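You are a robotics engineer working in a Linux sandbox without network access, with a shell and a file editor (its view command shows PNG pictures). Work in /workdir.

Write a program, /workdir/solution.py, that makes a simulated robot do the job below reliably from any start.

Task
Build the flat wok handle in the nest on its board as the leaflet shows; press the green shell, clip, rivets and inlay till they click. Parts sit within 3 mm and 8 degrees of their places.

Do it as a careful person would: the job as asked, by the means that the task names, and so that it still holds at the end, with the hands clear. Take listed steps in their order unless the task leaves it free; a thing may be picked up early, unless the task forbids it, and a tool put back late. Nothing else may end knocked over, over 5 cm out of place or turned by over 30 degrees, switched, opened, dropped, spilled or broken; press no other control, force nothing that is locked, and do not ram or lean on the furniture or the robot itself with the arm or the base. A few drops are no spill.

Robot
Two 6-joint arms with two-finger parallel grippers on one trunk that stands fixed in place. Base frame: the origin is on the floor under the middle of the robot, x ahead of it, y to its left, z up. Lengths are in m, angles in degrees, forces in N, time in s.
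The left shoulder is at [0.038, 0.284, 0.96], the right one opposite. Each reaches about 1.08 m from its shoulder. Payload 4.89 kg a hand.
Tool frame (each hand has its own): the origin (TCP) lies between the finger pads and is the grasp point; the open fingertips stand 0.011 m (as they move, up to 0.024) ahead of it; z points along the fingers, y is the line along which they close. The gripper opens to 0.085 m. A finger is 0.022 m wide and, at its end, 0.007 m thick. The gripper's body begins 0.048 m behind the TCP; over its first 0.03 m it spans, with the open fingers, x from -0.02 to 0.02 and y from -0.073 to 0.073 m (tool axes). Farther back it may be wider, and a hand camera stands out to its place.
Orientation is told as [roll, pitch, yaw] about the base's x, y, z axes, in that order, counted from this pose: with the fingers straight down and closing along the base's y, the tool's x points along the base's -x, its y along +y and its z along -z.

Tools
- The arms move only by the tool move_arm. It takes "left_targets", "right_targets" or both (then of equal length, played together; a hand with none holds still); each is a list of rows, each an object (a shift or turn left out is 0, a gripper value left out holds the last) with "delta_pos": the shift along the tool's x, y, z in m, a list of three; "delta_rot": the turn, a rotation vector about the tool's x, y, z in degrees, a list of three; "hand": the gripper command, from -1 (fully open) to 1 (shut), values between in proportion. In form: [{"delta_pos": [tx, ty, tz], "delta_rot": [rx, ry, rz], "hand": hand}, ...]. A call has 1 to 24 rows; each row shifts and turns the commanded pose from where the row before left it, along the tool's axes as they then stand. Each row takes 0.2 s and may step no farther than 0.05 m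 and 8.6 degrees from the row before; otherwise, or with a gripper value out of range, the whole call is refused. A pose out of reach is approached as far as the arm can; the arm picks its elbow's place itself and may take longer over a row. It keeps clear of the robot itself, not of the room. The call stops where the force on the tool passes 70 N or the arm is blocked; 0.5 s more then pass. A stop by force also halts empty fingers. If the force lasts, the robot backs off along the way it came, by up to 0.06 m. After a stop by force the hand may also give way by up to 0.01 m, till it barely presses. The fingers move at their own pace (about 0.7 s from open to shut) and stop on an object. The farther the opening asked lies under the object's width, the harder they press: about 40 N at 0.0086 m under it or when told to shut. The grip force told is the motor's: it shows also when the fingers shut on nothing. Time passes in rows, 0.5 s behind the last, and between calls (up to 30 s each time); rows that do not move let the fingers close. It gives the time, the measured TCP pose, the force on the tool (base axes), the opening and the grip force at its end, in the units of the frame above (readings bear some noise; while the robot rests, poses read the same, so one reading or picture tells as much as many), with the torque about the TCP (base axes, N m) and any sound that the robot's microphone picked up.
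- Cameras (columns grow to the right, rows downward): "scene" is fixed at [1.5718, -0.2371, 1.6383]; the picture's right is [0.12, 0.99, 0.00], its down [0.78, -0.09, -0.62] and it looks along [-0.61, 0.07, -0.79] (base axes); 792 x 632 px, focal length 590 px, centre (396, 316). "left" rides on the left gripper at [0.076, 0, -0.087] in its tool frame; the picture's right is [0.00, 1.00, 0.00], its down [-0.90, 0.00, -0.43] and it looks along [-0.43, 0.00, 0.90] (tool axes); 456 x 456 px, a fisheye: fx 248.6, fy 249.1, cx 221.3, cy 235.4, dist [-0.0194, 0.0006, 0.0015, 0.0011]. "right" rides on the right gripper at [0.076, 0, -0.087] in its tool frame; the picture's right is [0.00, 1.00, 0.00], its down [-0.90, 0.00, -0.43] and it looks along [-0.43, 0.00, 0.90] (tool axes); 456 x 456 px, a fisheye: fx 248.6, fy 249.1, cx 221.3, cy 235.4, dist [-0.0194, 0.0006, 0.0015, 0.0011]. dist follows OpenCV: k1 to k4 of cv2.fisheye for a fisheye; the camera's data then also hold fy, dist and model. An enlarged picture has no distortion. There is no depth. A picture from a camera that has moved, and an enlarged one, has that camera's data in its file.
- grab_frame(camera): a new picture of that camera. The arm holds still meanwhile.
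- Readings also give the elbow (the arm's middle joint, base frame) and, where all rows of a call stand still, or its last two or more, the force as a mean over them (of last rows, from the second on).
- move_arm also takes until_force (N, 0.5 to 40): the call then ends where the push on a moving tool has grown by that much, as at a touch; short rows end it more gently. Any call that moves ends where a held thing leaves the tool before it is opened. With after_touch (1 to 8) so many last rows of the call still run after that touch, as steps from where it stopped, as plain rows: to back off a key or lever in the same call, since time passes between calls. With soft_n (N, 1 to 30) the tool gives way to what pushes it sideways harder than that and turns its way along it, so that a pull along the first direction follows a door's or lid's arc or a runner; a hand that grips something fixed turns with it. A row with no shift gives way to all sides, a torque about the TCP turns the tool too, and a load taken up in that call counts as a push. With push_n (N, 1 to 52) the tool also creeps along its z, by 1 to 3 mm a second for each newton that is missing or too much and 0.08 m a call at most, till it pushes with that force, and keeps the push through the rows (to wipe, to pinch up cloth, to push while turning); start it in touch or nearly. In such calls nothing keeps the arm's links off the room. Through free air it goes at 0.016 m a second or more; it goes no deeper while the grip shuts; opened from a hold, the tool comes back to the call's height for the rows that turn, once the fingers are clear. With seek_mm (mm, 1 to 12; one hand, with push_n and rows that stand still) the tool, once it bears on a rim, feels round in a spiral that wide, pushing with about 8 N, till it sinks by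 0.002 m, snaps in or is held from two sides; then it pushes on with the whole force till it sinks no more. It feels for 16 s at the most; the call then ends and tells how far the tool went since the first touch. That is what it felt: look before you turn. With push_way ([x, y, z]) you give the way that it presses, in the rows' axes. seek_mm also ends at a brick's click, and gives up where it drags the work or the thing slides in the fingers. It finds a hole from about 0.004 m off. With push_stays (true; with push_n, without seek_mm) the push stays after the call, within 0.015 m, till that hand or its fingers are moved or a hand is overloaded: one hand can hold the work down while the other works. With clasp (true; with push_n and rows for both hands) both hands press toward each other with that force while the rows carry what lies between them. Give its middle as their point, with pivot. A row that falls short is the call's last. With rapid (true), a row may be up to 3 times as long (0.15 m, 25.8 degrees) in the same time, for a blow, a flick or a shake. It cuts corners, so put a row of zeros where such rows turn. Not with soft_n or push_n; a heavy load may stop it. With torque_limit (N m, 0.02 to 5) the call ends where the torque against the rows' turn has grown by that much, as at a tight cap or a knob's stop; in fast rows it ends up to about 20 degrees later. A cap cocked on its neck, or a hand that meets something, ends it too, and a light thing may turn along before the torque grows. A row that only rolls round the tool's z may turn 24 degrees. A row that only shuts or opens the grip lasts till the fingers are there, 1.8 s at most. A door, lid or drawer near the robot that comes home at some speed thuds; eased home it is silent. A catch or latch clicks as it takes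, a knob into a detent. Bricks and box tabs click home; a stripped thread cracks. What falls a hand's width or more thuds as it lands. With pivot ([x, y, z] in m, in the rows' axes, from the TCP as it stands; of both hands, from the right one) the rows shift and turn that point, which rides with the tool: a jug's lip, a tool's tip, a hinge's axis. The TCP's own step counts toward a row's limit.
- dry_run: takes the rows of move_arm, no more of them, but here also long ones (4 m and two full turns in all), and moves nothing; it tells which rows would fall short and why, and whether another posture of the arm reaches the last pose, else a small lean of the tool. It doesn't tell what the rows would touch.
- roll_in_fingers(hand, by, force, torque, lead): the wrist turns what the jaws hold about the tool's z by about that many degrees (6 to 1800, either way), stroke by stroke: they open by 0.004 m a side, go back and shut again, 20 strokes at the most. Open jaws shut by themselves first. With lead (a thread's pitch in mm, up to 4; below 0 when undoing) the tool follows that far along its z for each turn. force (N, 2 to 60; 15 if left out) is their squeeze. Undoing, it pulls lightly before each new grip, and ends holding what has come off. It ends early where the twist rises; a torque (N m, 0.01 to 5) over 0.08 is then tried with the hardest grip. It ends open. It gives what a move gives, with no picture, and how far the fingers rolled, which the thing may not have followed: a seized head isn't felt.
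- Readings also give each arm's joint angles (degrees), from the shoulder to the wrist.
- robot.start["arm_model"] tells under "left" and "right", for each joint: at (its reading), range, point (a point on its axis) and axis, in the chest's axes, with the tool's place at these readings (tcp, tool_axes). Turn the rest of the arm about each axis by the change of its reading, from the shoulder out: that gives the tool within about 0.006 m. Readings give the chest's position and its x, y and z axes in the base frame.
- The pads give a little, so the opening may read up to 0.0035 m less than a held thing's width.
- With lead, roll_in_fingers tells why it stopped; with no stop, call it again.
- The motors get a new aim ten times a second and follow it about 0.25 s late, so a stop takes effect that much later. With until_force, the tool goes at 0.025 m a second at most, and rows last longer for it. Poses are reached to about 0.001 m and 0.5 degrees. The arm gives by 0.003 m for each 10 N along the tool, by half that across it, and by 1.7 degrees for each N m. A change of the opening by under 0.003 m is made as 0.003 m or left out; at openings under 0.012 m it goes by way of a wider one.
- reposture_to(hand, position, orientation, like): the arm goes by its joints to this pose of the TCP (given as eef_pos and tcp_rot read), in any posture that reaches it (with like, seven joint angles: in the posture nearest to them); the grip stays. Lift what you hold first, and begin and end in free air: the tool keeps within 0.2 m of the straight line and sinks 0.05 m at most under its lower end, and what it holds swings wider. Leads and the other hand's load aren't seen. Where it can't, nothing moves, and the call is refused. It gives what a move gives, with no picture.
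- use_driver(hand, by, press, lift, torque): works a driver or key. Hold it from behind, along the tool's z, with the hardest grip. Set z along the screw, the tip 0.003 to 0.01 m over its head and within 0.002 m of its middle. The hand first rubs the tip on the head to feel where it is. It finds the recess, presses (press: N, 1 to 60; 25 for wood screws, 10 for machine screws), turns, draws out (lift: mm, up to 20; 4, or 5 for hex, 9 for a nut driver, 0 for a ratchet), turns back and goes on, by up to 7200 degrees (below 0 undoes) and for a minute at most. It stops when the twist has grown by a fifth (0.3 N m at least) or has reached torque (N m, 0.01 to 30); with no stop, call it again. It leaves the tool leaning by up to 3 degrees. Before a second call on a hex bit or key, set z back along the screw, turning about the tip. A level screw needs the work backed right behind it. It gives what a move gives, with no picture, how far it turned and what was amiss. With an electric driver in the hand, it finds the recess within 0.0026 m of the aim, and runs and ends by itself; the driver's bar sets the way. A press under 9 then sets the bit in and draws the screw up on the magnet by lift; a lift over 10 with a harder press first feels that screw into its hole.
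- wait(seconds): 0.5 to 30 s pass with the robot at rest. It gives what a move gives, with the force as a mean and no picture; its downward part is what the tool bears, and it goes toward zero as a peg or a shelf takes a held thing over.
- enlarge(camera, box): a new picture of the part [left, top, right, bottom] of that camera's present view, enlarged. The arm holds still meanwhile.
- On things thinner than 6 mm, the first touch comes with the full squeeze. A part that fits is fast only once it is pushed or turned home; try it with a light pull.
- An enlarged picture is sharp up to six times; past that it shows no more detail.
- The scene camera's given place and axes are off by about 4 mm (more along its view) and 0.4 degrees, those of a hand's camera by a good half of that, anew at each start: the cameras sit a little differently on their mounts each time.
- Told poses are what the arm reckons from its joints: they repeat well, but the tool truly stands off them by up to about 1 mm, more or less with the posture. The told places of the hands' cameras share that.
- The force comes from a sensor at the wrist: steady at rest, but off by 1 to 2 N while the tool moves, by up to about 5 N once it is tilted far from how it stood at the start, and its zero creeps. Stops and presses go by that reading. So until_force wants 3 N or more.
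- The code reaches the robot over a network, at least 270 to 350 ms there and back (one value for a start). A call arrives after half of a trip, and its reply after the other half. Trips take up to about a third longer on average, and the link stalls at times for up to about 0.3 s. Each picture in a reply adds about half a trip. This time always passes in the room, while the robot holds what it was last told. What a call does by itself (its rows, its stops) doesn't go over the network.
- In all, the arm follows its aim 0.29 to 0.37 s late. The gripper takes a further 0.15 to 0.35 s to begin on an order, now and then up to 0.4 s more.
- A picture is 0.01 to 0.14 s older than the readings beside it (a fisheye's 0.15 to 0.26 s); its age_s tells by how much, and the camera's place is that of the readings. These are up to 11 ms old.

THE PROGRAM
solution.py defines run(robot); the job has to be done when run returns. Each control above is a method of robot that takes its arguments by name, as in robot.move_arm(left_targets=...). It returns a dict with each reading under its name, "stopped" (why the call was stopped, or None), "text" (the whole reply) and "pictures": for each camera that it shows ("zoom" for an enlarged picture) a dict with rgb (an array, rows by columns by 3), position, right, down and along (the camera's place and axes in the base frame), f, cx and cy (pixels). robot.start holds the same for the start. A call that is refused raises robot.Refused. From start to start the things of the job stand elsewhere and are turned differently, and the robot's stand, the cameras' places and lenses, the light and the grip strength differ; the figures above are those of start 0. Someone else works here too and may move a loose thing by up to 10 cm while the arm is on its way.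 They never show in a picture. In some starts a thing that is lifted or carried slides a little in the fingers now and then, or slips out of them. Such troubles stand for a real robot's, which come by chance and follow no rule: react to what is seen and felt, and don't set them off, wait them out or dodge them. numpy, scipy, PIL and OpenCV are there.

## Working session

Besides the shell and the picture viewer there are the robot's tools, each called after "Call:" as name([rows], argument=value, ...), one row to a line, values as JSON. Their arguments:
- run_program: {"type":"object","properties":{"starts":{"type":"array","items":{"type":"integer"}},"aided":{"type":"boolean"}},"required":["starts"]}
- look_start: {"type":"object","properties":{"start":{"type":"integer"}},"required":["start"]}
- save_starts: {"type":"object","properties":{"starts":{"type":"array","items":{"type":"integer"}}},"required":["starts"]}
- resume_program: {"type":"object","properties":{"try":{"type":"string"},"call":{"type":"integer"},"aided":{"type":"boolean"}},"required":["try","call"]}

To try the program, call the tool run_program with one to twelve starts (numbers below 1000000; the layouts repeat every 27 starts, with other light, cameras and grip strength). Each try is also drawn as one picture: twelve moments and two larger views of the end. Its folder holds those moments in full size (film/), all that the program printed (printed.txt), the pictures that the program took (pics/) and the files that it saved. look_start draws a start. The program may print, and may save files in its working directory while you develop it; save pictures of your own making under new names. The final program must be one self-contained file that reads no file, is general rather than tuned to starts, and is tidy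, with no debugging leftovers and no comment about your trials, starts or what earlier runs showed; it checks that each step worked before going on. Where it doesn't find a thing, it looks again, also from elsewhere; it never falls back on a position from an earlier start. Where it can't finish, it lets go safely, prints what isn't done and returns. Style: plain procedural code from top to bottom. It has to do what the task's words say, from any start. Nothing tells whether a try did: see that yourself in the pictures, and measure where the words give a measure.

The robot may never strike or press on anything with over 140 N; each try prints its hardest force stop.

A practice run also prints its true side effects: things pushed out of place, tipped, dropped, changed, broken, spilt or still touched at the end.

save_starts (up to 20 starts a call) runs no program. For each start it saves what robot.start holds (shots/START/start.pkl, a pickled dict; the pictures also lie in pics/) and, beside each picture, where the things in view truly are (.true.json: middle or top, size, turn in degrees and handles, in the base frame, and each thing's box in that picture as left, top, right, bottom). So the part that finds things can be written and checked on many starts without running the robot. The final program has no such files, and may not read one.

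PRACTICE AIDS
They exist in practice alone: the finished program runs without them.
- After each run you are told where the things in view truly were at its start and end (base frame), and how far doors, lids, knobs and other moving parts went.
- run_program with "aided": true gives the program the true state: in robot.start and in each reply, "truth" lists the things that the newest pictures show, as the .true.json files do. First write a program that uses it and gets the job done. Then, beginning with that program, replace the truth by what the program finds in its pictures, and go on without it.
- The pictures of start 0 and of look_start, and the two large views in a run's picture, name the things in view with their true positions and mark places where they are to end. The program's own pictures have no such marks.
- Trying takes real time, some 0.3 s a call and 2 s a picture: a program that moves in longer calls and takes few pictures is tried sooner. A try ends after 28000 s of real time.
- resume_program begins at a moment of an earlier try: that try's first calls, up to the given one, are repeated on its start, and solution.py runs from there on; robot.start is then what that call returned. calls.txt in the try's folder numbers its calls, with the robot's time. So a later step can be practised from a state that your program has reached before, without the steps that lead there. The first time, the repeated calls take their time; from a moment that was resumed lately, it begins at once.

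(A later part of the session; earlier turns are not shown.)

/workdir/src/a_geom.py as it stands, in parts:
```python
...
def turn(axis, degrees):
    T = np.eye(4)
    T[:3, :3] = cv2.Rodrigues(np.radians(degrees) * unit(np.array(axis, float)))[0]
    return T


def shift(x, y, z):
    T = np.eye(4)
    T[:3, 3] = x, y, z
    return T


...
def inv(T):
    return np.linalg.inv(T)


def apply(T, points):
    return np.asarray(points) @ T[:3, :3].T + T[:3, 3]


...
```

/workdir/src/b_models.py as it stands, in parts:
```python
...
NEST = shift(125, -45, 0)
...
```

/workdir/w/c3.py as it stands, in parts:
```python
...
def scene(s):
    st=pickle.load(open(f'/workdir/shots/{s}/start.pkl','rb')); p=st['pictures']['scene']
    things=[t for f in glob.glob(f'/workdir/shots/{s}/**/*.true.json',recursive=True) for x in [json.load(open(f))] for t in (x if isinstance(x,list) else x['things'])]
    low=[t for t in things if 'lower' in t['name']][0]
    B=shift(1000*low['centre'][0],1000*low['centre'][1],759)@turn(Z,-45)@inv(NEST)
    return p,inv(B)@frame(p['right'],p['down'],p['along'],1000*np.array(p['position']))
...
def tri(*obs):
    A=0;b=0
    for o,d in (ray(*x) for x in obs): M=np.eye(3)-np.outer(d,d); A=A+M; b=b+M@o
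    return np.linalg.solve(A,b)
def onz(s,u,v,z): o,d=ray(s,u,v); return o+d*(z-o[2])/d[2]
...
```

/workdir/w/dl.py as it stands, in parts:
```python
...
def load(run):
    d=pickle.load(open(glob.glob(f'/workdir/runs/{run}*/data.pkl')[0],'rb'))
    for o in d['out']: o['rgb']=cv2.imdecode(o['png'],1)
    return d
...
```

```bash
cd /workdir && cat src/g_plan.py
```

```text
# ---------------------------------------------------------------- choosing a grasp

# Where each kind can be gripped: middle and half size of the block between the pads, the closing axis and a cost.
GRIPS = {'tang': [((-35.5, 0, 18), (1.03, 20, 9), 0, 0), ((0, 0, 1.4), (28, 11, 1.4), 1, 4)],
         'white': [((0, 0, 0), (21, 11.5, 5.85), 1, 0), ((0, 0, 0), (24, 8.5, 5.85), 0, 2), ((0, 0, 0), (24, 11.5, 5.85), 2, 3)],
         'balance': [((0, 0, 0), (20, 13.5, 5.5), 1, 0), ((0, 0, 0), (22, 11.5, 5.5), 0, 2), ((0, 0, 0), (20, 11.5, 7), 2, 3)],
         'liner': [((0, 0, 0), (0, 7.65, 8.6), 1, 0), ((0, 0, 0), (6, 6, 9.6), 2, 3)],
         'green': [((x, 0, 7.2), (20, 18, 7.2), 1, abs(x) / 12) for x in (0, -35, 35)] + [((0, 0, 7.2), (20, 18, 7.8), 2, 5)],
         'clip': [((0, 0, 0), (5, 20.4, 10.9), 1, 0), ((0, 0, 10), (5, 18, 0.9), 0, 4), ((0, 0, 10), (5, 10, 0.9), 2, 4)],
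         'rivet': [((0, 0, 2.9), (0, 6, 2.9), 1, 0), ((0, 0, -3.2), (0, 3.35, 3.2), 1, 4), ((0, 0, -0.7), (2, 2, 7.35), 2, 5)],
         'inlay': [((0, 0, 0), (30, 12, 3), 1, 0), ((0, 0, 0), (35, 11, 3), 0, 3), ((0, 0, 0), (30, 11, 3), 2, 3)]}
# Room for each finger beside the part, and what it costs to make do with it when picking up and when letting go.
ROOMS = np.array([7, 4.5, 3.2, 2.2])
PICK_COSTS, RELEASE_COSTS = np.array([0, 1, 2.5, 5]), np.array([0, 0, 0.3, 1])
HALF_TURN = turn(Z, 180)


def depth_in_pad(x, z):
    """How far points lie inside a pad's outline, with z counted from its tip."""
    qx, qz = np.abs(x) - 6.3, z + 4.7
    return 4.7 - np.hypot(np.maximum(qx, 0), np.maximum(qz, 0)) - np.minimum(np.maximum(qx, qz), 0)


def stances_of(kind):
    """The ways to set the pads on a part: for each grip and lean, the tool's poses in the part's frame and their costs."""
    model, stances = MODELS[kind], []
    places = np.mgrid[-15:15.1:1 if kind == 'rivet' else 1.5, -6:13.1:1].reshape(2, -1).T
    for middle, half, axis, cost in GRIPS[kind]:
        closing, width = np.eye(3)[axis], 2 * half[axis]
        ahead = -X if axis == 2 else -Z
        face = np.unique(np.mgrid[-1:1:15j, -1:1:15j, -1:1:15j].reshape(3, -1).T * half * (1 - closing), axis=0)
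        bulges = model['edges'][::2, :3] - middle
        bulges = bulges[np.abs(bulges[:, axis]) > half[axis] + 0.5]
        full = 11 / max(half @ np.abs(np.cross(closing, ahead)), 11)
        for lean in np.arange(0, 360, 5 if kind == 'rivet' else 15):
            axes = shift(*middle) @ turn(closing, lean) @ frame(np.cross(closing, ahead), closing, ahead, np.zeros(3))
            on_face, on_bulges = ((points @ axes[:3, [0, 2]]).T[:, None] - places.T[..., None] for points in (face, bulges))
            held = np.clip(depth_in_pad(*on_face) / 1.2, 0, 1)
            good = (held.mean(1) > 0.3 * full) & (depth_in_pad(*on_bulges).max(1, initial=-9) < -1)
            if good.any():
                held, (slide, depth) = held[good], places[good].T
                tools = np.repeat(axes[None], len(held), axis=0)
                tools[:, :3, 3] = apply(axes, np.c_[slide, 0 * slide, depth - tip_ahead(width)])
                lever = held @ (face @ axes[:3, 0]) / held.sum(1)
                costs = cost + 5 * np.maximum(1 - held.mean(1) / full, 0) ** 2 + (lever / 6) ** 2 + (slide / 12) ** 2
                stances.append({'tools': tools, 'costs': costs, 'width': width})
    return stances


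def finger_outlines(width):
    """Points round both fingers as they open from that width, in slices, and the room beside the part that each needs."""
    pad = np.array([(11 * x, z) for x in (-1, 1) for z in np.arange(-37, -4, 4)] + [(x, 0) for x in np.linspace(-6.3, 6.3, 6)]
                   + [(s * (6.3 + 4.7 * np.sin(a)), 4.7 * np.cos(a) - 4.7) for s in (-1, 1) for a in (0.5, 1.05)])
    link = np.array([(7.5 * x, z) for x in (-1, 1) for z in np.arange(-42.5, -6, 4)] + [(x, -6.5) for x in (-4, 0, 4)])
    offsets = np.r_[0, 3.2, 6.5, 6.5 + ROOMS[::-1]]
    slices = []
    for offset in offsets:
        tip = tip_ahead(width + 2 * max(offset - 6.5, 0))
        slices.append([(x, s * (width / 2 + offset + out), tip + z) for outline, out in ((pad, 0), (link, 6.5))
                       for x, z in outline for s in (1, -1)])
    return np.array(slices)


def finger_costs(tools, outlines, maps, room_costs):
    """For tool poses that differ in place only: what the fingers' nearness to other things costs, and their room."""
    tools = inv(STATE['board']) @ tools
    points = np.float32(outlines @ tools[0, :3, :3].T) + np.float32(tools[:, None, None, :3, 3] - [*MAP_CORNER - 0.5, 0])
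    cells = np.int32(points[..., 0]) * MAP_SIZE[1] + np.int32(points[..., 1])
    near, roomy = (np.minimum.accumulate((points[..., 2] - maps[key].take(cells, mode='clip')).min(2), axis=1)[:, :2:-1]
                   for key in ('near', 'roomy'))
    costs = np.where(near > 0.6, room_costs + (np.maximum(2.6 - near, 0) / 1.4) ** 2 + 1.5 * (roomy < 0.5), np.inf)
    return costs.min(1), ROOMS[costs.argmin(1)]


def reach_costs(tools, steepest):
    """What it costs each hand to take each of the tool poses, as it is and turned half round."""
    lean, skew = angle_between(tools[:, :3, 2], -Z), np.degrees(np.arcsin(np.clip(np.abs(tools[:, 2, 1]), 0, 1)))
    both = np.array([tools, tools @ HALF_TURN])
    own = np.where((lean < steepest) & (skew < 42), (lean / 35) ** 2 + (skew / 20) ** 2, np.inf)
    return np.array([solve_arm(hand, both)['cost'] + own for hand in SIDE])


def body_cost(hand, T, opening, maps):
    """What the nearness of the palm, the wrist and the arm to other things costs, also on the way in and out."""
    reach = solve_arm(hand, np.array([T, shift(0, 0, 45) @ T]))['cost'].max()
    if not np.isfinite(reach) or heights_above(maps['roomy'], apply(T, hand_points(opening)[1])).min() < 2:
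        return np.inf
    room = body_clearance(hand, T, opening, maps)
    return np.inf if room < -12 else (max(6 - room, 0) / 8) ** 2


def alike(kind, T):
    """T, and the other poses in which the part is the same."""
    if kind in ROUND:
        level = np.degrees(np.arctan2(T[2, 1], T[2, 0])) if abs(T[2, 2]) < 0.99 else 0
        return [T @ turn(Z, level + spin) for spin in range(0, 360, 15)]
    return [T, T @ HALF_TURN] if kind in ('white', 'balance', 'clip', 'inlay') else [T]


def choose_grasp(name, goals, short, aside=0):
    """The cheapest way to take the part to one of the goal poses, letting go up to short mm above it; or None.

    With aside, the fingers come down so many mm off the part's middle, and push it clear as they close.
    """
    kind, pose = kind_of(name), STATE['poses'][name]
    ways_in = list(product(alike(kind, pose)[:12] if kind in ROUND else [pose], {aside, -aside}))
    spins, starts = np.array([(T, T @ shift(0, off, 0)) for T, off in ways_in]).swapaxes(0, 1)
    goals = np.array(goals)
    around, with_part = survey_map(others_than(name)), survey_map(STATE['poses'])
    hands, raised = list(SIDE), shift(0, 0, short) @ goals
    switch = np.array([0.7 * (hand != STATE['busy']) + 0.7 * (hand == 'left') for hand in hands])[:, None, None]
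    options = []
    for stance in STANCES[kind]:
        usual = stance['tools'][np.argmin(stance['costs'])]
        picks, places = reach_costs(starts @ usual, 70) + switch, reach_costs(raised @ usual, 93)
        options.append(((picks.min(2) + places.min(2)).min() + stance['costs'].min(), stance, picks, places))
    best = {'cost': 40}
    for bound, stance, picks, places in sorted(options, key=lambda option: option[0]):
        if bound >= best['cost']:
            break
        tools, width = stance['tools'], stance['width']
        outlines, tables = finger_outlines(width), []
        for poses, reach, room_costs in ((starts, picks, PICK_COSTS), (raised, places, RELEASE_COSTS)):
            least = reach.min((0, 1))
            tried = [i for i in np.argsort(least)[:14] if least[i] < least.min() + best['cost'] - bound]
            tables.append({i: finger_costs(poses[i] @ tools, outlines, around, room_costs) for i in tried})
        ways = []
        for (i, (at_pick, pick_rooms)), (j, (at_place, place_rooms)) in product(tables[0].items(), tables[1].items()):
            costs = stance['costs'] + at_pick + at_place
            k = np.argmin(costs)
            ways += [(costs[k] + picks[h, f, i] + places[h, f, j], h, f, i, j, k, pick_rooms[k], place_rooms[k])
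                     for h, f in np.ndindex(2, 2)]
        for cost, h, f, i, j, k, pick_room, place_room in sorted(ways)[:25]:
            if cost >= best['cost']:
                break
            grip, opening, release = tools[k] @ turn(Z, 180 * f), width + 2 * pick_room, width + 2 * place_room
            cost += body_cost(hands[h], starts[i] @ grip, opening, with_part) + body_cost(hands[h], raised[j] @ grip, release, around)
            if cost < best['cost']:
                best = {'cost': cost, 'hand': hands[h], 'grip': grip, 'to': goals[j], 'from': spins[i],
                        'aside': inv(spins[i]) @ starts[i],
                        'width': width, 'opening': opening, 'release': release}
    return best if 'hand' in best else None


STANCES = {kind: stances_of(kind) for kind in GRIPS}
```

```bash
cd /workdir && cat src/h_work.py; cat w/dbg.py w/mk.sh w/lg.sh w/show.py w/env.py w/t9.py w/c3.py
```

```text
# ---------------------------------------------------------------- the steps of the leaflet

# Each part's place on the lower shell, in the leaflet's order.
PLACES = {'tang': shift(-63.3, 0, 4.1), 'white': shift(-50.8, 0, 12.75), 'balance': shift(7.2, 0, 11.1),
          'liner': shift(66.1, 0, 13.7), 'green': shift(0, 0, 9), 'clip': shift(-78, 0, 14.4),
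          'rivet 1': shift(-64.05, 0, 23.4), 'rivet 2': shift(-38.05, 0, 23.4), 'inlay': shift(13, 0, 26.4)}
# How far above its place a part can first meet something, and from where on it is surely guided.
ENTRY = {'tang': (10.5, 6), 'white': (7.6, 4), 'balance': (4.5, 2.2), 'liner': (4.5, 2.2), 'green': (9.5, 4),
         'clip': (20, 10), 'rivet': (8, 5), 'inlay': (2, 2.5)}
# The height over its origin at which a part is pressed.
PRESSED_AT = {'green': 14.4, 'clip': 10.9, 'rivet': 6.65, 'inlay': 3}
STAND_OFF = 45


def place_of(name):
    return STATE['poses']['lower'] @ PLACES[name]


def held_pose(hand):
    return STATE['aim'][hand] @ STATE['load']['pose']


def screened(views, name):
    """The views, with what the other parts and the load hide left out."""
    things = [(kind_of(other), T) for other, T in others_than(name).items()]
    if STATE['load'] is not None and STATE['load']['name'] != name:
        things.append((STATE['load']['kind'], held_pose(STATE['load']['hand'])))
    centre = STATE['poses'][name][:3, 3]
    screens = [planes @ inv(T) - [0, 0, 0, 0.4 * (kind != 'lower')] for kind, T in things
               if np.linalg.norm(T[:3, 3] - centre) < 160 and kind not in ('lower', 'green') for planes in MODELS[kind]['planes']]
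    screens += [planes @ inv(T) for kind, T in things if kind == 'green' for planes in MODELS[kind]['planes'][:1]]
    return [dict(view, screens=view['screens'] + screens) for view in views]


def refit_handle(views):
    """Follows the handle, which has some play in its nest; gives the views lined up with it."""
    base = 'green' if 'green' in STATE['done'] else 'lower'
    model, old, clear = MODELS[base], STATE['poses'][base], screened(views, base)
    spread = np.array([1.5, 1.5, 0.1, 0.1, 0.1, 0.6])
    T, score = settle(model, old, clear, spread, tries=4)
    if score < 0.2:
        return views
    T, mended = fit(model, T, clear, stiffness_of(T, spread), (1, 0.7, 0.5), old, 0.5 if len(views) > 1 else 0.01)
    move = shift(*(T[:3, 3] - old[:3, 3]) * [1, 1, 0]) @ turned_about(old[:3, 3], Z, np.degrees(to_twist(T @ inv(old))[5]))
    for name in ['lower'] + STATE['done']:
        STATE['poses'][name] = move @ STATE['poses'][name]
    return [dict(view, told=lined_up['told']) for view, lined_up in zip(views, mended)]


def over_handle(name):
    x, y, _ = apply(inv(STATE['poses']['lower']), middle_of(kind_of(name), STATE['poses'][name]))
    return abs(x) < 95 and abs(y) < 22


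def close_views(name):
    """Two close views of where the part is thought to be."""
    kind = kind_of(name)
    centre, views = middle_of(kind, STATE['poses'][name]), []
    stations = [(-0.45, -0.35, 1), (0.45, -0.35, 1)]
    hand = min(SIDE, key=lambda hand: 3 * (hand != STATE['busy']) + sum(
        min(viewpoint(hand, centre, STATE['board'][:3, :3] @ toward, 190)[1], 20) for toward in stations))
    for toward in stations:
        look_from(hand, centre, toward, 190)
        views.append(take_view(hand, apply(STATE['poses'][name], MODELS[kind]['vertices']), 28))
    return views


def confirm(name):
    """Looks closely where the part is thought to be, and says whether it is there."""
    kind, views = kind_of(name), close_views(name)
    T = STATE['poses'][name]
    if over_handle(name):
        views = screened(views if kind == 'green' else refit_handle(views), name)
        starts = [T, min(alike(kind, place_of(name)), key=lambda pose: np.abs(pose - T)[:3, :3].max())]
        T, score = best_of(settle(MODELS[kind], start, views, (3, 3, 4, 6, 6, 5)) for start in starts)
    else:
        middle = on_board(middle_of(kind, T))[:2]
        T, score = examine(kind, T, views, 4, 10)
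        if kind in ROUND or score < FOUND[kind] + 0.05:
            T, score = best_of([(T, score)] + search(name, views, middle - 25, middle + 25))
    if score < FOUND[kind] * (0.75 if over_handle(name) else 1):
        return False
    STATE['poses'][name] = T
    return True


def locate(name):
    """Finds the part's exact pose: where it was last seen, else near there, else anywhere on the bench."""
    areas = [(BENCH_LOW, BENCH_HIGH, stations) for stations in STATIONS]
    if name in STATE['poses']:
        if confirm(name):
            return
        middle = on_board(middle_of(kind_of(name), STATE['poses'].pop(name)))[:2]
        areas.insert(0, (middle - 120, middle + 120, STATIONS[0]))
    for low, high, stations in areas:
        for T, score in search(name, bench_views(low, high, stations), low, high)[:2]:
            STATE['poses'][name] = T
            if score > 0.2 and confirm(name):
                return
            del STATE['poses'][name]
    raise Trouble('it was not found')


def creep(hand, goal, force, slow):
    """Moves straight to the goal, slowly over the last so many mm, till something is touched; gives the mm left."""
    start = STATE['aim'][hand]
    way = start[:3, 3] - goal[:3, 3]
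    length = np.linalg.norm(way)
    stops = np.linspace(min(slow, length), 0, int(min(slow, length) / 1.2) + 2)
    poses = [shift(*left * unit(way)) @ goal for left in stops[int(slow >= length):]]
    if follow(hand, poses, 12, until_force=force):
        return 0
    return float((STATE['aim'][hand][:3, 3] - goal[:3, 3]) @ unit(way))


def nudge(hand, way):
    return follow(hand, [shift(*way) @ STATE['aim'][hand]])


def let_go(hand, opening):
    """Opens the fingers, notes where the load was left, and backs away from it."""
    if STATE['load'] is not None:
        STATE['poses'][STATE['load']['name']] = held_pose(hand)
        STATE['load'] = None
    set_opening(hand, opening)
    nudge(hand, 35 * unit(Z - STATE['aim'][hand][:3, 2]))


def still_held():
    load = STATE['load']
    return load['width'] < 6 or jaw_gap(load['hand']) > load['width'] - 4.5


def pick_up(name, plan):
    """Takes the part as planned, after a last look from just above it."""
    hand, kind = plan['hand'], kind_of(name)
    model, grip = MODELS[kind], plan['aside'] @ plan['grip']
    set_opening(hand, plan['opening'])
    travel(hand, plan['from'] @ grip @ shift(0, 0, -STAND_OFF))
    views = screened([take_view(hand, apply(plan['from'], model['vertices']), 10)], name)
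    T, score = settle(model, plan['from'], views, (2.5, 2.5, 0.1, 0.3, 0.3, 2))
    if score < 0.6 * FOUND[kind] or np.linalg.norm(T[:3, 3] - plan['from'][:3, 3]) > 4:
        raise Trouble('it is no longer where it was seen')
    STATE['poses'][name] = T
    follow(hand, [T @ grip @ shift(0, 0, -STAND_OFF + 12)])
    left = creep(hand, T @ grip, 5, 9)
    if left > 3:
        raise Trouble('a finger met something on its way down')
    if STATE['reading']['stopped']:
        nudge(hand, (0.8 + tip_ahead(plan['width']) - tip_ahead(plan['opening'])) * Z)
        left += 1
    set_opening(hand, max(plan['width'] - 9, 0))
    pose = inv(plan['grip'] @ shift(0, 0, -left))
    STATE['load'] = {'name': name, 'kind': kind, 'hand': hand, 'width': plan['width'], 'pose': pose, 'gripped': pose,
                     'taken at': STATE['aim'][hand], 'opening': plan['opening']}
    del STATE['poses'][name]
    if not still_held() or jaw_gap(hand) > plan['width'] + 3 or not nudge(hand, 14 * Z):
        raise Trouble('the fingers did not get hold of it')


def refit_load(view):
    """Finds how the load sits in the fingers."""
    load = STATE['load']
    model, tool = MODELS[load['kind']], STATE['aim'][load['hand']]
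    gripped = tool @ load['gripped']
    T, score = settle(model, gripped, [view], (2, 0.3, 0.4, 0.5, 3, 0.5), tool)
    slid, better = settle(model, gripped, [view], (5, 0.5, 5, 1, 12, 1), tool, tries=14)
    if better > score + 0.07:
        T, score, load['gripped'] = slid, better, inv(tool) @ slid
    if score < 0.2:
        raise Trouble('it is not seen in the fingers')
    load['pose'] = inv(tool) @ T


def bring(goal, height):
    """Carries the load to so many mm over the goal pose, and looks at both."""
    load = STATE['load']
    hand, vertices = load['hand'], MODELS[load['kind']]['vertices']
    travel(hand, shift(0, 0, height) @ goal @ inv(load['pose']))
    view = take_view(hand, np.vstack([apply(held_pose(hand), vertices), apply(goal, vertices)]), 18)
    refit_load(view)
    return view


def set_down(plan):
    """Puts the load down on the board, for a better grasp."""
    hand = plan['hand']
    bring(plan['to'], 25)
    goal = plan['to'] @ inv(STATE['load']['pose'])
    follow(hand, [shift(0, 0, 15) @ goal])
    creep(hand, shift(0, 0, -3) @ goal, 4, 10)
    let_go(hand, plan['opening'])


def insert(name, plan):
    """Lowers the load into its place on the handle."""
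    hand, kind = plan['hand'], kind_of(name)
    entry, guided = ENTRY[kind]
    place = inv(STATE['poses']['lower']) @ plan['to']
    if kind == 'green':
        travel(hand, shift(0, 0, 75) @ plan['to'] @ plan['grip'] @ shift(-25, 60, 0))
        refit_handle([take_view(hand, apply(STATE['poses']['lower'], SHELL_BOX), 5)])
    else:
        refit_handle([bring(plan['to'], entry + 25)])
    for dx, dy in ((0, 0), (1, 0), (-1, 0), (0, 1), (0, -1)):
        hover = shift(dx, dy, entry + 4) @ STATE['poses']['lower'] @ place
        follow(hand, [shift(0, 0, STATE['aim'][hand][2, 3] - (hover @ inv(STATE['load']['pose']))[2, 3]) @ hover @ inv(STATE['load']['pose']),
                      hover @ inv(STATE['load']['pose'])])
        for _ in range(3):
            view = take_view(hand, apply(held_pose(hand), MODELS[kind]['vertices']), 22)
            refit_load(view)
            if kind != 'green':
                refit_handle([view])
            hover = shift(dx, dy, entry + 4) @ STATE['poses']['lower'] @ place
            wanted, tool = hover @ inv(STATE['load']['pose']), STATE['aim'][hand]
            error = hover[:3, 3] - held_pose(hand)[:3, 3]
            if np.abs(to_twist(inv(tool) @ wanted)[3:]).max() > np.radians(0.6) or np.abs(error).max() > 2.5:
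                follow(hand, [wanted])
            else:
                if np.abs(error[:2]).max() > 0.55:
                    nudge(hand, np.round(error) * [1, 1, 0])
                break
        height = held_pose(hand)[2, 3] - hover[2, 3] + entry + 4
        left = creep(hand, shift(0, 0, -height - 1) @ STATE['aim'][hand], 7, height + 1) - 1
        if not still_held():
            raise Trouble('it slipped out of the fingers')
        if left < guided:
            return let_go(hand, plan['release'])
        nudge(hand, (entry + 4 - left) * Z)
    raise Trouble('it does not go into its place')


def spare_spots(name):
    """Places on the board (its frame) with much room round them."""
    free = np.abs(survey_map(others_than(name))['exact']) < 0.5
    room = cv2.distanceTransform(np.uint8(free), cv2.DIST_L2, 3)
    x, y = np.indices(room.shape) + MAP_CORNER[:, None, None]
    score = np.minimum(room, RADIUS[kind_of(name)] + 35) - 0.03 * np.hypot(x, y + 10)
    return [np.r_[cell + MAP_CORNER, 0] for cell in peaks(np.where(free, score, -np.inf), 2, 50)]


def spare_poses(name):
    """Lists of poses on the board from which the part is easier to grip, the best list first."""
    kind, spots = kind_of(name), spare_spots(name)
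    sideways = [rest for rest, _ in USUAL_RESTS[kind] + OTHER_RESTS[kind] if abs(rest[2, 2]) < 0.75]
    upright, lying = ([lowered_to(kind, STATE['board'] @ shift(*spot) @ turn(Z, heading) @ rest @ shift(*-MIDDLE[kind]), 0)
                       for spot in spots for heading in range(0, 360, 30) for rest in rests]
                      for rests in ([np.eye(4)], sideways + [turn(Y, 115)] * (kind == 'rivet')))
    if kind in ROUND:
        lying += [T @ HALF_TURN for T in lying]
    handy = [T for T in lying if angle_between(T[:3, 2] * [1, 1, 0], -X) < 62]
    return [handy, lying] if kind == 'rivet' else [upright, handy, lying]


def move_part(name):
    """Takes the part to its place, or else to where it can be gripped for that."""
    kind = kind_of(name)
    for aside in (0, 3.7 if kind in ROUND else 1.2):
        plan = choose_grasp(name, alike(kind, place_of(name)), 3 if kind == 'rivet' else 0.3, aside)
        if plan is not None:
            pick_up(name, plan)
            return insert(name, plan)
        for goals in spare_poses(name):
            plan = choose_grasp(name, goals, 1, aside)
            if plan is not None:
                pick_up(name, plan)
                return set_down(plan)
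    raise Trouble('there is no way to grip it')


def misfit(name):
    """How far the part is from its place: sideways and upward (mm), and turned (degrees)."""
    kind, T, place = kind_of(name), STATE['poses'][name], place_of(name)
    off = middle_of(kind, T) - middle_of(kind, place)
    turned = angle_between(T[:3, 2], place[:3, 2])
    if kind not in ROUND:
        turned = min(np.degrees(np.linalg.norm(to_twist(inv(pose) @ T)[3:])) for pose in alike(kind, place))
    return np.hypot(*off[:2]), off[2], turned


def press(name):
    """Presses the part home with the shut fingertips, harder if it does not click."""
    kind = kind_of(name)
    top = apply(STATE['poses'][name], PRESSED_AT[kind] * Z)
    heading = STATE['poses']['lower'][:3, :3]
    tools = np.array([shift(*top) @ frame(*heading.T, np.zeros(3)) @ turn(Z, yaw) @ DOWN @ shift(0, 0, -tip_ahead(0))
                      for yaw in ((0, 180) if kind in ('green', 'inlay') else (0, 90, 180, 270))])
    costs = {(hand, i): cost + (hand != STATE['busy']) + np.abs(solve_arm(hand, tools[i])['angles'][3]) / 200
             for hand in SIDE for i, cost in enumerate(solve_arm(hand, tools)['cost'])}
    hand, i = min(costs, key=costs.get)
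    set_opening(hand, 0)
    travel(hand, shift(0, 0, 14) @ tools[i])
    creep(hand, shift(0, 0, -4) @ tools[i], 4, 10)
    for force in (24, 38):
        if not STATE['clicked']:
            send(hand, [{}] * 8, push_n=force)
    STATE['aim'][hand] = tool_pose(hand)
    nudge(hand, 30 * Z)


def recover():
    """Brings the busy hand back to free air, with its load put back where it was taken."""
    hand, load = STATE['busy'], STATE['load']
    if hand is None:
        return
    if load is not None and still_held() and np.linalg.norm(STATE['aim'][hand][:3, 3] - load['taken at'][:3, 3]) > 3:
        try:
            travel(hand, shift(0, 0, 20) @ load['taken at'])
            creep(hand, load['taken at'], 4, 10)
        except Trouble:
            if still_held():
                creep(hand, shift(0, 0, BENCH_HEIGHT - STATE['aim'][hand][2, 3]) @ STATE['aim'][hand], 4, 0)
    let_go(hand, STATE['opening'][hand] if load is None else load['opening'])


def fit_part(name):
    """Does one step of the leaflet, and sees that it is done."""
    kind, presses = kind_of(name), 0
    STATE['clicked'] = False
    for _ in range(7):
        try:
            locate(name)
            sideways, upward, turned = misfit(name)
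            if STATE['clicked'] and sideways < 3 and upward < 3 and turned < 8:
                return
            STATE['clicked'] = False
            if kind not in PRESSED_AT and sideways < 2.2 and upward < 1.5 and turned < 5:
                return
            if kind in PRESSED_AT and sideways < 2.2 and upward < 7 and turned < 8 and presses < 2:
                presses += 1
                press(name)
            else:
                presses = 0
                move_part(name)
        except Trouble as trouble:
            print('%s: %s' % (name, trouble))
            recover()
    raise Trouble('the %s could not be fitted' % name)


def run(robot):
    begin(robot)
    try:
        park('left')
        far_view = find_shell()
        calibrate('left', [])
        set_board(calibrate('right', [far_view]))
        survey(PLACES)
        for name in PLACES:
            fit_part(name)
            STATE['done'].append(name)
            if name == 'green':
                green = STATE['poses']['green']
                STATE['poses']['lower'] = shift(*green[:2, 3], BENCH_HEIGHT) @ turn(Z, np.degrees(np.arctan2(green[1, 0], green[0, 0])))
                STATE['poses']['green'] = place_of('green')
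    except Trouble as trouble:
        print('%s. Not done: %s.' % (trouble, ', '.join(name for name in PLACES if name not in STATE['done'])))
        recover()
    if STATE['busy'] is not None:
        park(STATE['busy'])


# ---- development hooks
import pickle as _pk, time as _tm, re as _re, resource as _rs, traceback as _tb
np.set_printoptions(precision=2, suppress=True, linewidth=200)
cv2.setNumThreads(1)
_V, _t0 = [], _tm.time()
def _log(*a): print('[%4.0f %4.0f %3.0f v%d]' % (STATE['reading']['clock'], _tm.time() - _t0, _tm.process_time(), len(_V)), *a, flush=True)
def _f(v): return '(' + ' '.join('%.1f' % x for x in np.ravel(v)) + ')'
def _tw(T):
    t = to_twist(T); return _f(t[:3]) + _f(np.degrees(t[3:]))
def _wrap(name, after=None, before=None):
    old = globals()[name]
    def new(*a, **k):
        s = before(*a, **k) if before else None
        r = old(*a, **k)
        if after: after(r, s, *a, **k)
        return r
    globals()[name] = new
def _snap(): return {'poses': dict(STATE['poses']), 'load': STATE['load'] and dict(STATE['load']), 'aim': dict(STATE['aim']), 'done': list(STATE['done'])}
def _view(v, s, hand, *a):
    _V.append({'png': cv2.imencode('.png', v['rgb'])[1], **{k: v[k] for k in ('camera', 'told', 'f', 'centre', 'screens')}, 'by': _tb.extract_stack()[-3].name, 'before': _snap(), 'fits': [], 'gap': jaw_gap(hand)})
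    v['id'] = len(_V) - 1
_wrap('take_view', _view)
def _settled(r, s, model, T, views, *a, **k):
    kind = [n for n, m in MODELS.items() if m is model]
    for v in views:
        if kind and 'id' in v: _V[v['id']]['fits'].append((kind[0], r[0], r[1]))
_wrap('settle', _settled)
_wrap('adjust_mount', lambda r, s, hand, *a: _log('mount', hand, _tw(MOUNT[hand]), 'shell', _f(r[0][:3, 3]), 'score %.2f' % r[1]))
_wrap('survey', lambda r, s, n: _log('survey', {k: _f(on_board(T[:3, 3])) for k, T in STATE['poses'].items()}))
def _best(kind, first): return max([f[2] for v in _V[first:] for f in v['fits'] if f[0] == kind] + [0])
_wrap('confirm', lambda r, s, n: _log('confirm', n, r, '%.2f' % _best(kind_of(n), s), ('misfit ' + _f(misfit(n)) + _f(apply(inv(place_of(n)), STATE['poses'][n][:3, 3]))) if over_handle(n) else _f(on_board(middle_of(kind_of(n), STATE['poses'][n]))) + ' tilt %.0f' % angle_between(STATE['poses'][n][:3, 2], Z)), lambda n: len(_V))
_wrap('choose_grasp', lambda p, s, n, g, *a: _log('plan', n, len(g), a, p and '%s cost %.1f w %.0f+%.1f/%.1f lean %.0f>%.0f grip %s' % (p['hand'], p['cost'], p['width'], (p['opening'] - p['width']) / 2, (p['release'] - p['width']) / 2, angle_between((p['from'] @ p['grip'])[:3, 2], -Z), angle_between((p['to'] @ p['grip'])[:3, 2], -Z), _f(inv(p['grip'])[:3, 3]))))
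_wrap('creep', lambda r, s, hand, *a: _log('  creep left %.1f' % r, 'F', _f(wrist_force(hand)), 'gap %.1f' % jaw_gap(hand)))
_wrap('pick_up', lambda r, s, n, p: _log('  picked gap %.1f' % jaw_gap(p['hand']), 'seen %.2f' % _V[-1]['fits'][-1][2], 'off', _f(_V[-1]['fits'][-1][1][:3, 3] - p['from'][:3, 3])))
_wrap('refit_load', lambda r, s, v: _log('  load', _f([f[2] * 10 for f in _V[-1]['fits'][-2:]]), 'moved', _f(STATE['load']['pose'][:3, 3] - s[:3, 3]), _f(np.degrees(to_twist(STATE['load']['pose'] @ inv(s))[3:])), 'SLID' * (STATE['load']['gripped'] is not s)), lambda v: STATE['load']['gripped'])
_wrap('refit_handle', lambda r, s, v: _log('  handle %.2f' % _V[-1]['fits'][-1][2], _f(apply(inv(s), STATE['poses']['lower'][:3, 3])[:2]), '%.2f' % np.degrees(to_twist(inv(s) @ STATE['poses']['lower'])[5])), lambda v: STATE['poses']['lower'])
_wrap('press', lambda r, s, n: _log('press', n, STATE['clicked']))
_known = _re.compile(r'^(clock|left|right|chest)')
def _sent(r, s, hand, rows, **o):
    extra = [l for l in r['text'].split('\n') if l and not _known.match(l)]
    if r['stopped'] or extra: _log('    >', {k: v for k, v in o.items()}, r['stopped'] and r['stopped'].replace('the force on the tool changed by as much as was asked', 'touch')[:60], [l[:200] for l in extra if l != r['stopped']], 'F', _f(wrist_force(hand)))
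    elif 'push_n' in o: _log('    push', o, _f(tool_pose(hand)[:3, 3]), 'F', _f(wrist_force(hand)))
_wrap('send', _sent)
_wrap('fit_part', lambda r, s, n: _log('DONE', n))
_run = run
def run(robot):
    try: _run(robot)
    finally:
        _pk.dump({'V': _V, 'mount': MOUNT, 'wood': WOOD, 'board': STATE['board'], 'end': _snap()}, open('dbg.pkl', 'wb'))
        _log('end', 'done', len(STATE['done']), 'rss', _rs.getrusage(0).ru_maxrss // 1024)
#!/bin/bash
# usage: mk.sh [extra files]
cd /workdir; cat src/[a-z]_*.py "$@" > solution.py; python -c "import ast;ast.parse(open('solution.py').read())"; wc -l solution.py
#!/bin/bash
# lg.sh RUN from to  (clock range)
f=$(ls -d /workdir/runs/$1*)/log.txt; [ -f $f ] || f=$(ls -d /workdir/runs/$1*)/printed.txt
awk -v a=${2:-0} -v b=${3:-99999} '/^\[/{s=$0; sub(/^\[ */,"",s); split(s,p," "); t=p[1]+0} t>=a && t<=b' $f | sed -E 's/^\[ *([0-9]+) +[0-9]+ +[0-9]+ (v[0-9]+)\]/\1 \2/; s/stopped in row ([0-9]+) \((left|right) hand\): touch; the commanded pose now? */touch/; s/\{.until_force.: [0-9]+\} //; s/ \[\]//; s/-0\.0/0/g; s/ 0\.0/ 0/g' | cut -c1-${W:-170}
exec(open('/workdir/w/env.py').read())
def dbg(run):
    global D
    D=pickle.load(open(glob.glob(f'/workdir/runs/{run}*/dbg.pkl')[0],'rb')); begin(R0)
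    MOUNT.update(D['mount']); WOOD.update(D['wood']); STATE['board']=D['board']; return D
def V(i):
    o=D['V'][i]; t=o['told']
    v=make_view({'rgb':cv2.imdecode(o['png'],1),'right':t[:3,0],'down':t[:3,1],'along':t[:3,2],'position':t[:3,3]/1000,'f':o['f'],'cx':o['centre'][0]+.5,'cy':o['centre'][1]+.5},o['camera'])
    v['screens']=o['screens']; return v
def restore(i):
    b=D['V'][i]['before']; STATE.update(poses=dict(b['poses']),load=b['load'] and dict(b['load']),aim=dict(b['aim']),done=list(b['done']))
if __name__=='__main__':
    dbg(sys.argv[1]); ids=[]
    for a in sys.argv[2].split(','):
        ids+=range(int(a.split('-')[0]),int(a.split('-')[-1])+1)
    size=int(sys.argv[3]) if len(sys.argv)>3 else 390; raw=len(sys.argv)>4
    ims=[]
    for i in ids:
        if i>=len(D['V']): break
        o=D['V'][i]; best={}
        for k,T,s in o['fits']:
            if s>best.get(k,(0,-1))[1]: best[k]=(T,s)
        im=overlay(V(i),[] if raw else [(k,T) for k,(T,s) in best.items()],1.5 if size<500 else 2)
        cv2.putText(im,f"{i} {o['by']} "+' '.join(f'{k[:2]}{s:.2f}' for k,(T,s) in best.items()),(4,26),0,.9,(255,0,0),2); ims.append(im)
    sheet(ims,max(1,min(len(ids),1600//size)),'/workdir/w/a.png',size)
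import os; os.environ['OMP_NUM_THREADS']='1'; os.environ['OPENBLAS_NUM_THREADS']='1'
import sys,glob,pickle,time
sys.path.insert(0,'/workdir/w')
from dl import load
from sheet import sheet
for _f in sorted(glob.glob('/workdir/src/[a-z]_*.py')): exec(compile(open(_f).read(),_f,'exec'))
cv2.setNumThreads(1)
np.set_printoptions(precision=2,suppress=True,linewidth=200)
RUNS=[r.split('/')[3] for r in sorted(glob.glob('/workdir/runs/0[01][089]_start*/data.pkl'))]
class R0: start=pickle.load(open('/workdir/shots/0/start.pkl','rb'))
def views(d,tag,hand=None):
    out=[]
    for o in d['out']:
        if o['tag'].startswith(tag) and hand in(None,o['hand']):
            v=make_view(dict(o['pic'],rgb=o['rgb']),o['hand']); v['screens']=o['screens']; v['o']=o; out.append(v)
    return out
def overlay(v,items,scale=2,col=(255,0,0)):
    im=cv2.resize(np.clip(v['rgb'],0,255).astype(np.uint8)[...,::-1].copy(),None,fx=scale,fy=scale,interpolation=cv2.INTER_CUBIC)
    for m,T in items:
        m=MODELS[m] if isinstance(m,str) else m
        for p in draw_edges(m,T,v)['pixels']:
            q=(p+0.5)*scale-0.5; cv2.circle(im,(int(round(q[0])),int(round(q[1]))),1 if scale>1.5 else 0,col[::-1],-1)
    return im
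def yaw(T): return np.degrees(np.arctan2(T[1,0],T[0,0]))
exec(open('/workdir/w/t4.py').read().split('def work')[0])
P=pickle.load(open('/workdir/w/poses2.pkl','rb'))
def desc(p):
    a,b=p['from']@p['grip'],p['to']@p['grip']
    return f"{p['hand'][0]}{p['cost']:.0f} w{p['width']:.0f}+{(p['opening']-p['width'])/2:.0f}/{(p['release']-p['width'])/2:.0f} {angle_between(a[:3,2],-Z):.0f}>{angle_between(b[:3,2],-Z):.0f}"
def work(r):
    d=setup(r); STATE['poses']=dict(P[r]); STATE['busy']='right'; log=[]; t0=time.time()
    global pick_up,insert,set_down
    def pick_up(name,p): log[-1]+=' '+desc(p); STATE['busy']=p['hand']; STATE['n']=name
    def insert(name,p): STATE['poses'][name]=p['to']; log[-1]+='.'
    def set_down(p):
        k=kind_of(STATE['n']); STATE['poses'][STATE['n']]=lowered_to(k,levelled(k,p['to'])[0],0)
    for name in PLACES:
        log.append(name[:2]); t=time.time()
        try:
            for i in range(4):
                move_part(name)
                if log[-1][-1]=='.': break
            else: log[-1]+='!!LOOP'
        except Trouble as e: log[-1]+=' !!NONE'; STATE['poses'][name]=place_of(name)
        if time.time()-t>3: log[-1]+=f'({time.time()-t:.0f}s)'
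    print(r[9:],'|'.join(log),round(time.time()-t0),flush=True)
if __name__=='__main__':
  with mp.Pool(2) as p: p.map(work,[r for r in RUNS if len(sys.argv)<2 or r[9:] in sys.argv],1)
exec(open('/workdir/w/show.py').read().split("if __name__")[0])
import json
def scene(s):
    st=pickle.load(open(f'/workdir/shots/{s}/start.pkl','rb')); p=st['pictures']['scene']
    things=[t for f in glob.glob(f'/workdir/shots/{s}/**/*.true.json',recursive=True) for x in [json.load(open(f))] for t in (x if isinstance(x,list) else x['things'])]
    low=[t for t in things if 'lower' in t['name']][0]
    B=shift(1000*low['centre'][0],1000*low['centre'][1],759)@turn(Z,-45)@inv(NEST)
    return p,inv(B)@frame(p['right'],p['down'],p['along'],1000*np.array(p['position']))
def ray(s,u,v):
    p,C=scene(s); return C[:3,3],unit(C[:3,:3]@[(u-p['cx'])/p['f'],(v-p['cy'])/p['f'],1])
def tri(*obs):
    A=0;b=0
    for o,d in (ray(*x) for x in obs): M=np.eye(3)-np.outer(d,d); A=A+M; b=b+M@o
    return np.linalg.solve(A,b)
def onz(s,u,v,z): o,d=ray(s,u,v); return o+d*(z-o[2])/d[2]
if len(sys.argv)==1:
  ims=[]
  for s in (0,21,3,12,16,5,8,9):
    try: p,C=scene(s)
    except: continue
    im=np.array(p['rgb'],np.uint8)[...,::-1].copy()
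    for c in CLUTTER[:4]:
        q=apply(inv(C),c); u=q[:,:2]/q[:,2:]*p['f']+[p['cx'],p['cy']]
        h=ConvexHull(c)
        for i,(sx,nb) in enumerate(zip(h.simplices,h.neighbors)):
            for k,j in enumerate(nb):
                if h.equations[i,:3]@h.equations[j,:3]<.9:
                    a,b=np.delete(sx,k)
                    if min(q[a,2],q[b,2])>50: cv2.line(im,tuple(map(int,u[a])),tuple(map(int,u[b])),(0,0,255),1)
    cv2.putText(im,str(s),(5,25),0,1,(255,0,0),2); ims.append(im)
  cv2.imwrite('/workdir/w/a.png',np.vstack([np.hstack(ims[i:i+2]) for i in (0,2)]))
```

```bash
cd /workdir && cat > w/c6.py <<'E'
import sys; sys.argv.append('x')
exec(open('/workdir/w/c3.py').read())
print(tri((0,331,290),(21,303,254),(3,513,205),(16,349,241)))
for o in ((0,331,290),(21,303,254),(3,513,205),(16,349,241)): print(o, onz(*o,255))
print(onz(3,432,418,-9))
ims=[]
for s in (0,3,21,16):
    p,C=scene(s); ims.append(np.array(p['rgb'],np.uint8)[...,::-1].copy())
    print(s,C[:3,3])
cv2.imwrite('/workdir/w/a.png',np.vstack([np.hstack(ims[i:i+2]) for i in (0,2)]))
E
python w/c6.py
```

```text
[324.49  46.8  266.79]
(0, 331, 290) [318.03  29.75 255.  ]
(21, 303, 254) [307.33  27.77 255.  ]
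(3, 513, 205) [285.39 102.43 255.  ]
(16, 349, 241) [304.67  45.99 255.  ]
[304.89 -72.93  -9.  ]
0 [684.25 433.5  879.3 ]
3 [ 962.64 -741.78  385.8 ]
21 [1156.1   630.43  899.7 ]
16 [812.94 525.14 654.6 ]
```

View /workdir/w/a.png

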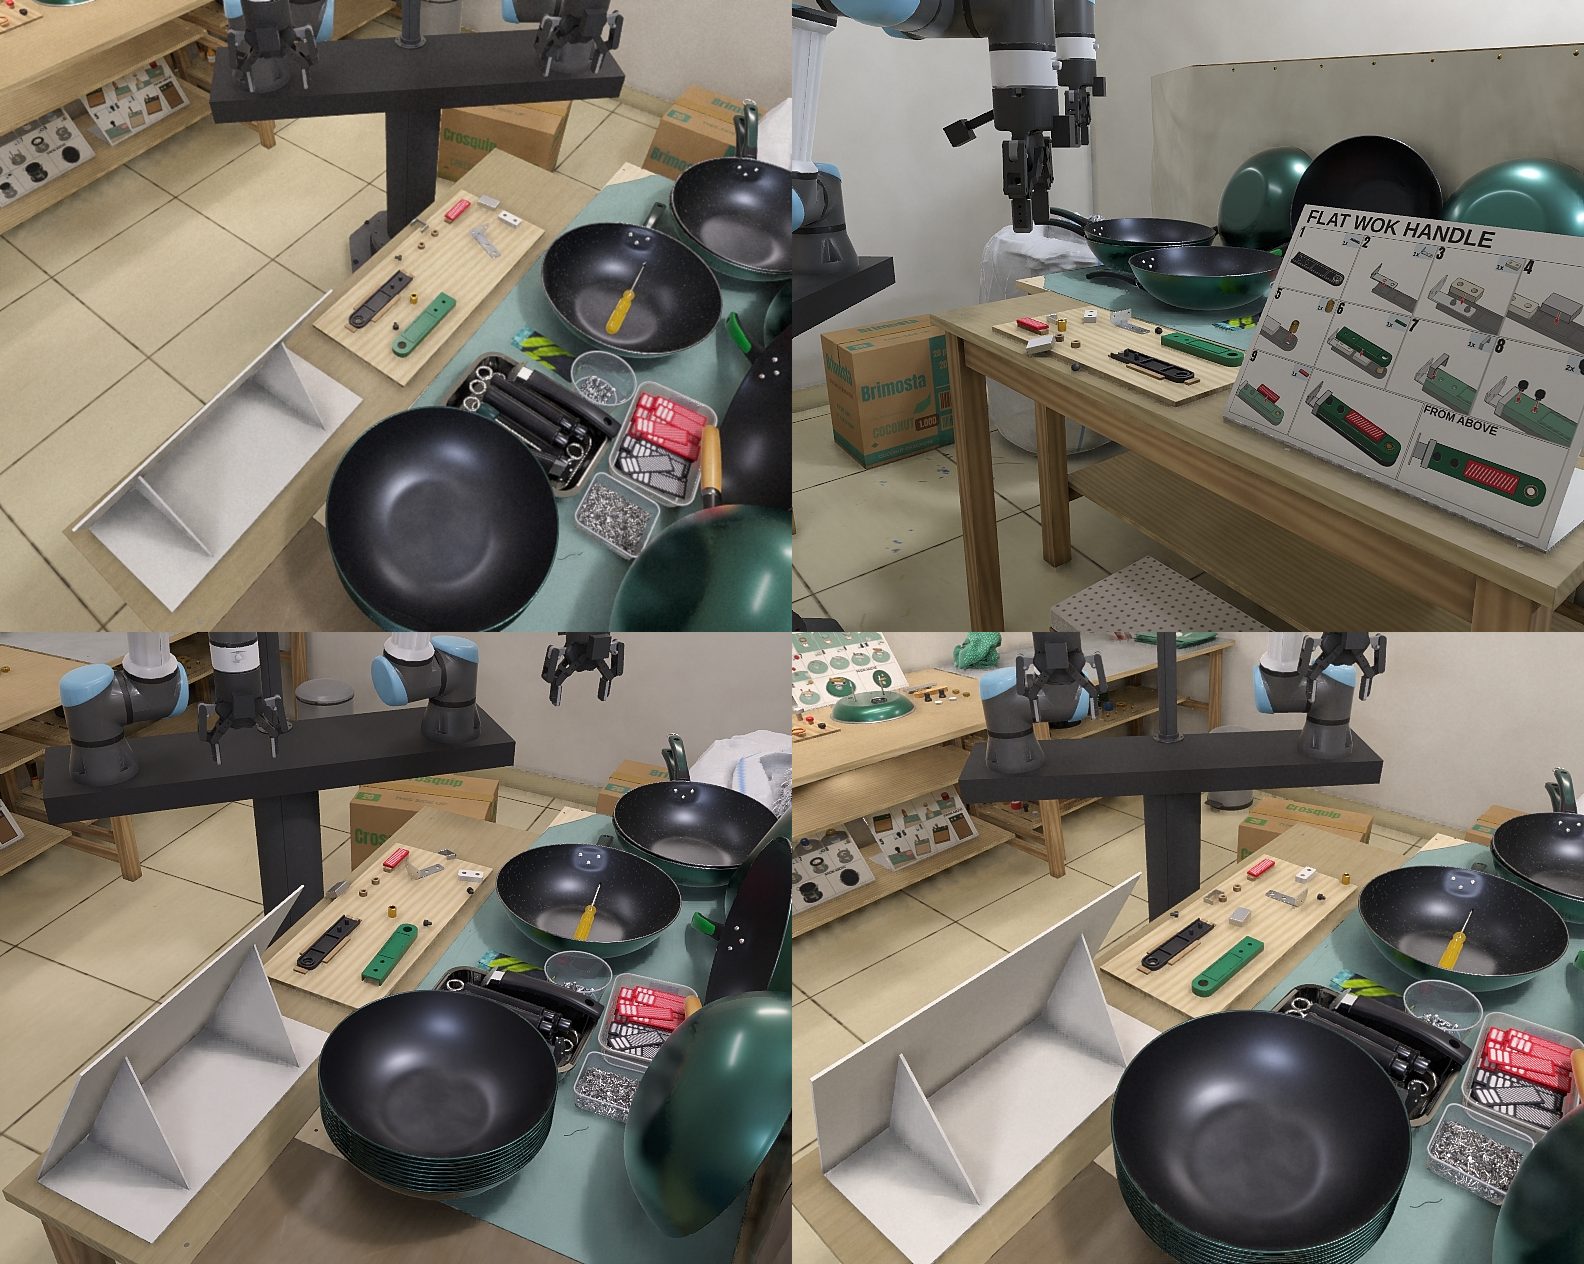

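```bash
cd /workdir && cat > w/c6.py <<'E'
import sys; sys.argv.append('x')
exec(open('/workdir/w/c3.py').read())
print('base back near',onz(0,362,400,-5),'back far',onz(0,172,610,-5),onz(21,152,610,-5),onz(16,115,604,-5))
print('front far',onz(21,38,550,-5),onz(16,32,539,-5),onz(3,755,551,-9),'front near',onz(3,432,418,-9))
print('rib1 top',tri((0,281,341),(21,256,314),(16,289,301)),'rib1 foot',tri((0,324,430),(21,298,435),(16,333,439)))
print('top near',tri((0,331,290),(21,303,254),(16,349,241)),tri((0,331,290),(3,513,205)),tri((21,303,254),(3,513,205)),tri((16,349,241),(3,513,205)))
print('top far',tri((0,75,528),(21,78,443),(16,20,445)))
print('wok stack', tri((0,440,520),(21,440,465),(16,468,500)))
for s in (0,21,16,3):
    st=pickle.load(open(f'/workdir/shots/{s}/start.pkl','rb'))
    things=[t for f in glob.glob(f'/workdir/shots/{s}/**/*.true.json',recursive=True) for x in [json.load(open(f))] for t in (x if isinstance(x,list) else x['things'])]
    p,C=scene(s); low=[t for t in things if 'lower' in t['name']][0]
    B=shift(1000*low['centre'][0],1000*low['centre'][1],759)@turn(Z,-45)@inv(NEST)
    seen=set()
    for t in things:
        if t['name'] in seen: continue
        seen.add(t['name'])
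        if s==0 or any(k in t['name'] for k in ('stand','leaflet','lower')): print(s,t['name'],apply(inv(B),1000*np.array(t.get('centre',t.get('top')))).round(),t.get('size'),t.get('turn',t.get('yaw')))
E
python w/c6.py
```

```text
base back near [317.6   70.63  -5.  ] back far [730.14  79.    -5.  ] [732.23  68.66  -5.  ] [714.63  59.3   -5.  ]
front far [ 732.25 -121.64   -5.  ] [730.62 -89.44  -5.  ] [727.96 -75.89  -9.  ] front near [304.89 -72.93  -9.  ]
rib1 top [392.83   5.8  196.18] rib1 foot [392.21  60.96 -12.47]
top near [313.85  37.62 258.58] [329.84  41.42 267.13] [329.99  43.5  267.38] [318.87  58.95 263.52]
top far [726.25  26.11 239.12]
wok stack [429.99 311.11  86.57]
0 bracket tang [-131.   37.   13.] [0.073, 0.047, 0.027] 22.0
0 white heat block [-224.   34.    6.] [0.048, 0.023, 0.012] -137.0
0 balance block [-240.  -31.    7.] [0.044, 0.027, 0.014] -129.0
0 brass hole liner [88.  8. 10.] [0.015, 0.015, 0.02] 98.0
0 green upper shell [125.  60.   8.] [0.166, 0.036, 0.016] -45.0
0 steel neck clip [ -89. -111.    3.] [0.01, 0.041, 0.022] -102.0
0 black push rivet [ 17. -85.   6.] [0.012, 0.012, 0.015] 77.0
0 red grip inlay [-175.  -70.   12.] [0.07, 0.024, 0.006] -45.0
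0 wok handle [-386.  282.    0.] [0.189, 0.047, 0.061] -39.0
0 black lower shell [125. -45.   7.] [0.166, 0.036, 0.014] -45.0
0 speckled wok [-144.  327.   35.] [0.318, 0.318, 0.088] -29.0
21 black lower shell [125. -45.   7.] [0.166, 0.036, 0.014] -45.0
16 black lower shell [125. -45.   7.] [0.166, 0.036, 0.014] -45.0
3 black lower shell [125. -45.   7.] [0.166, 0.036, 0.014] -45.0
```

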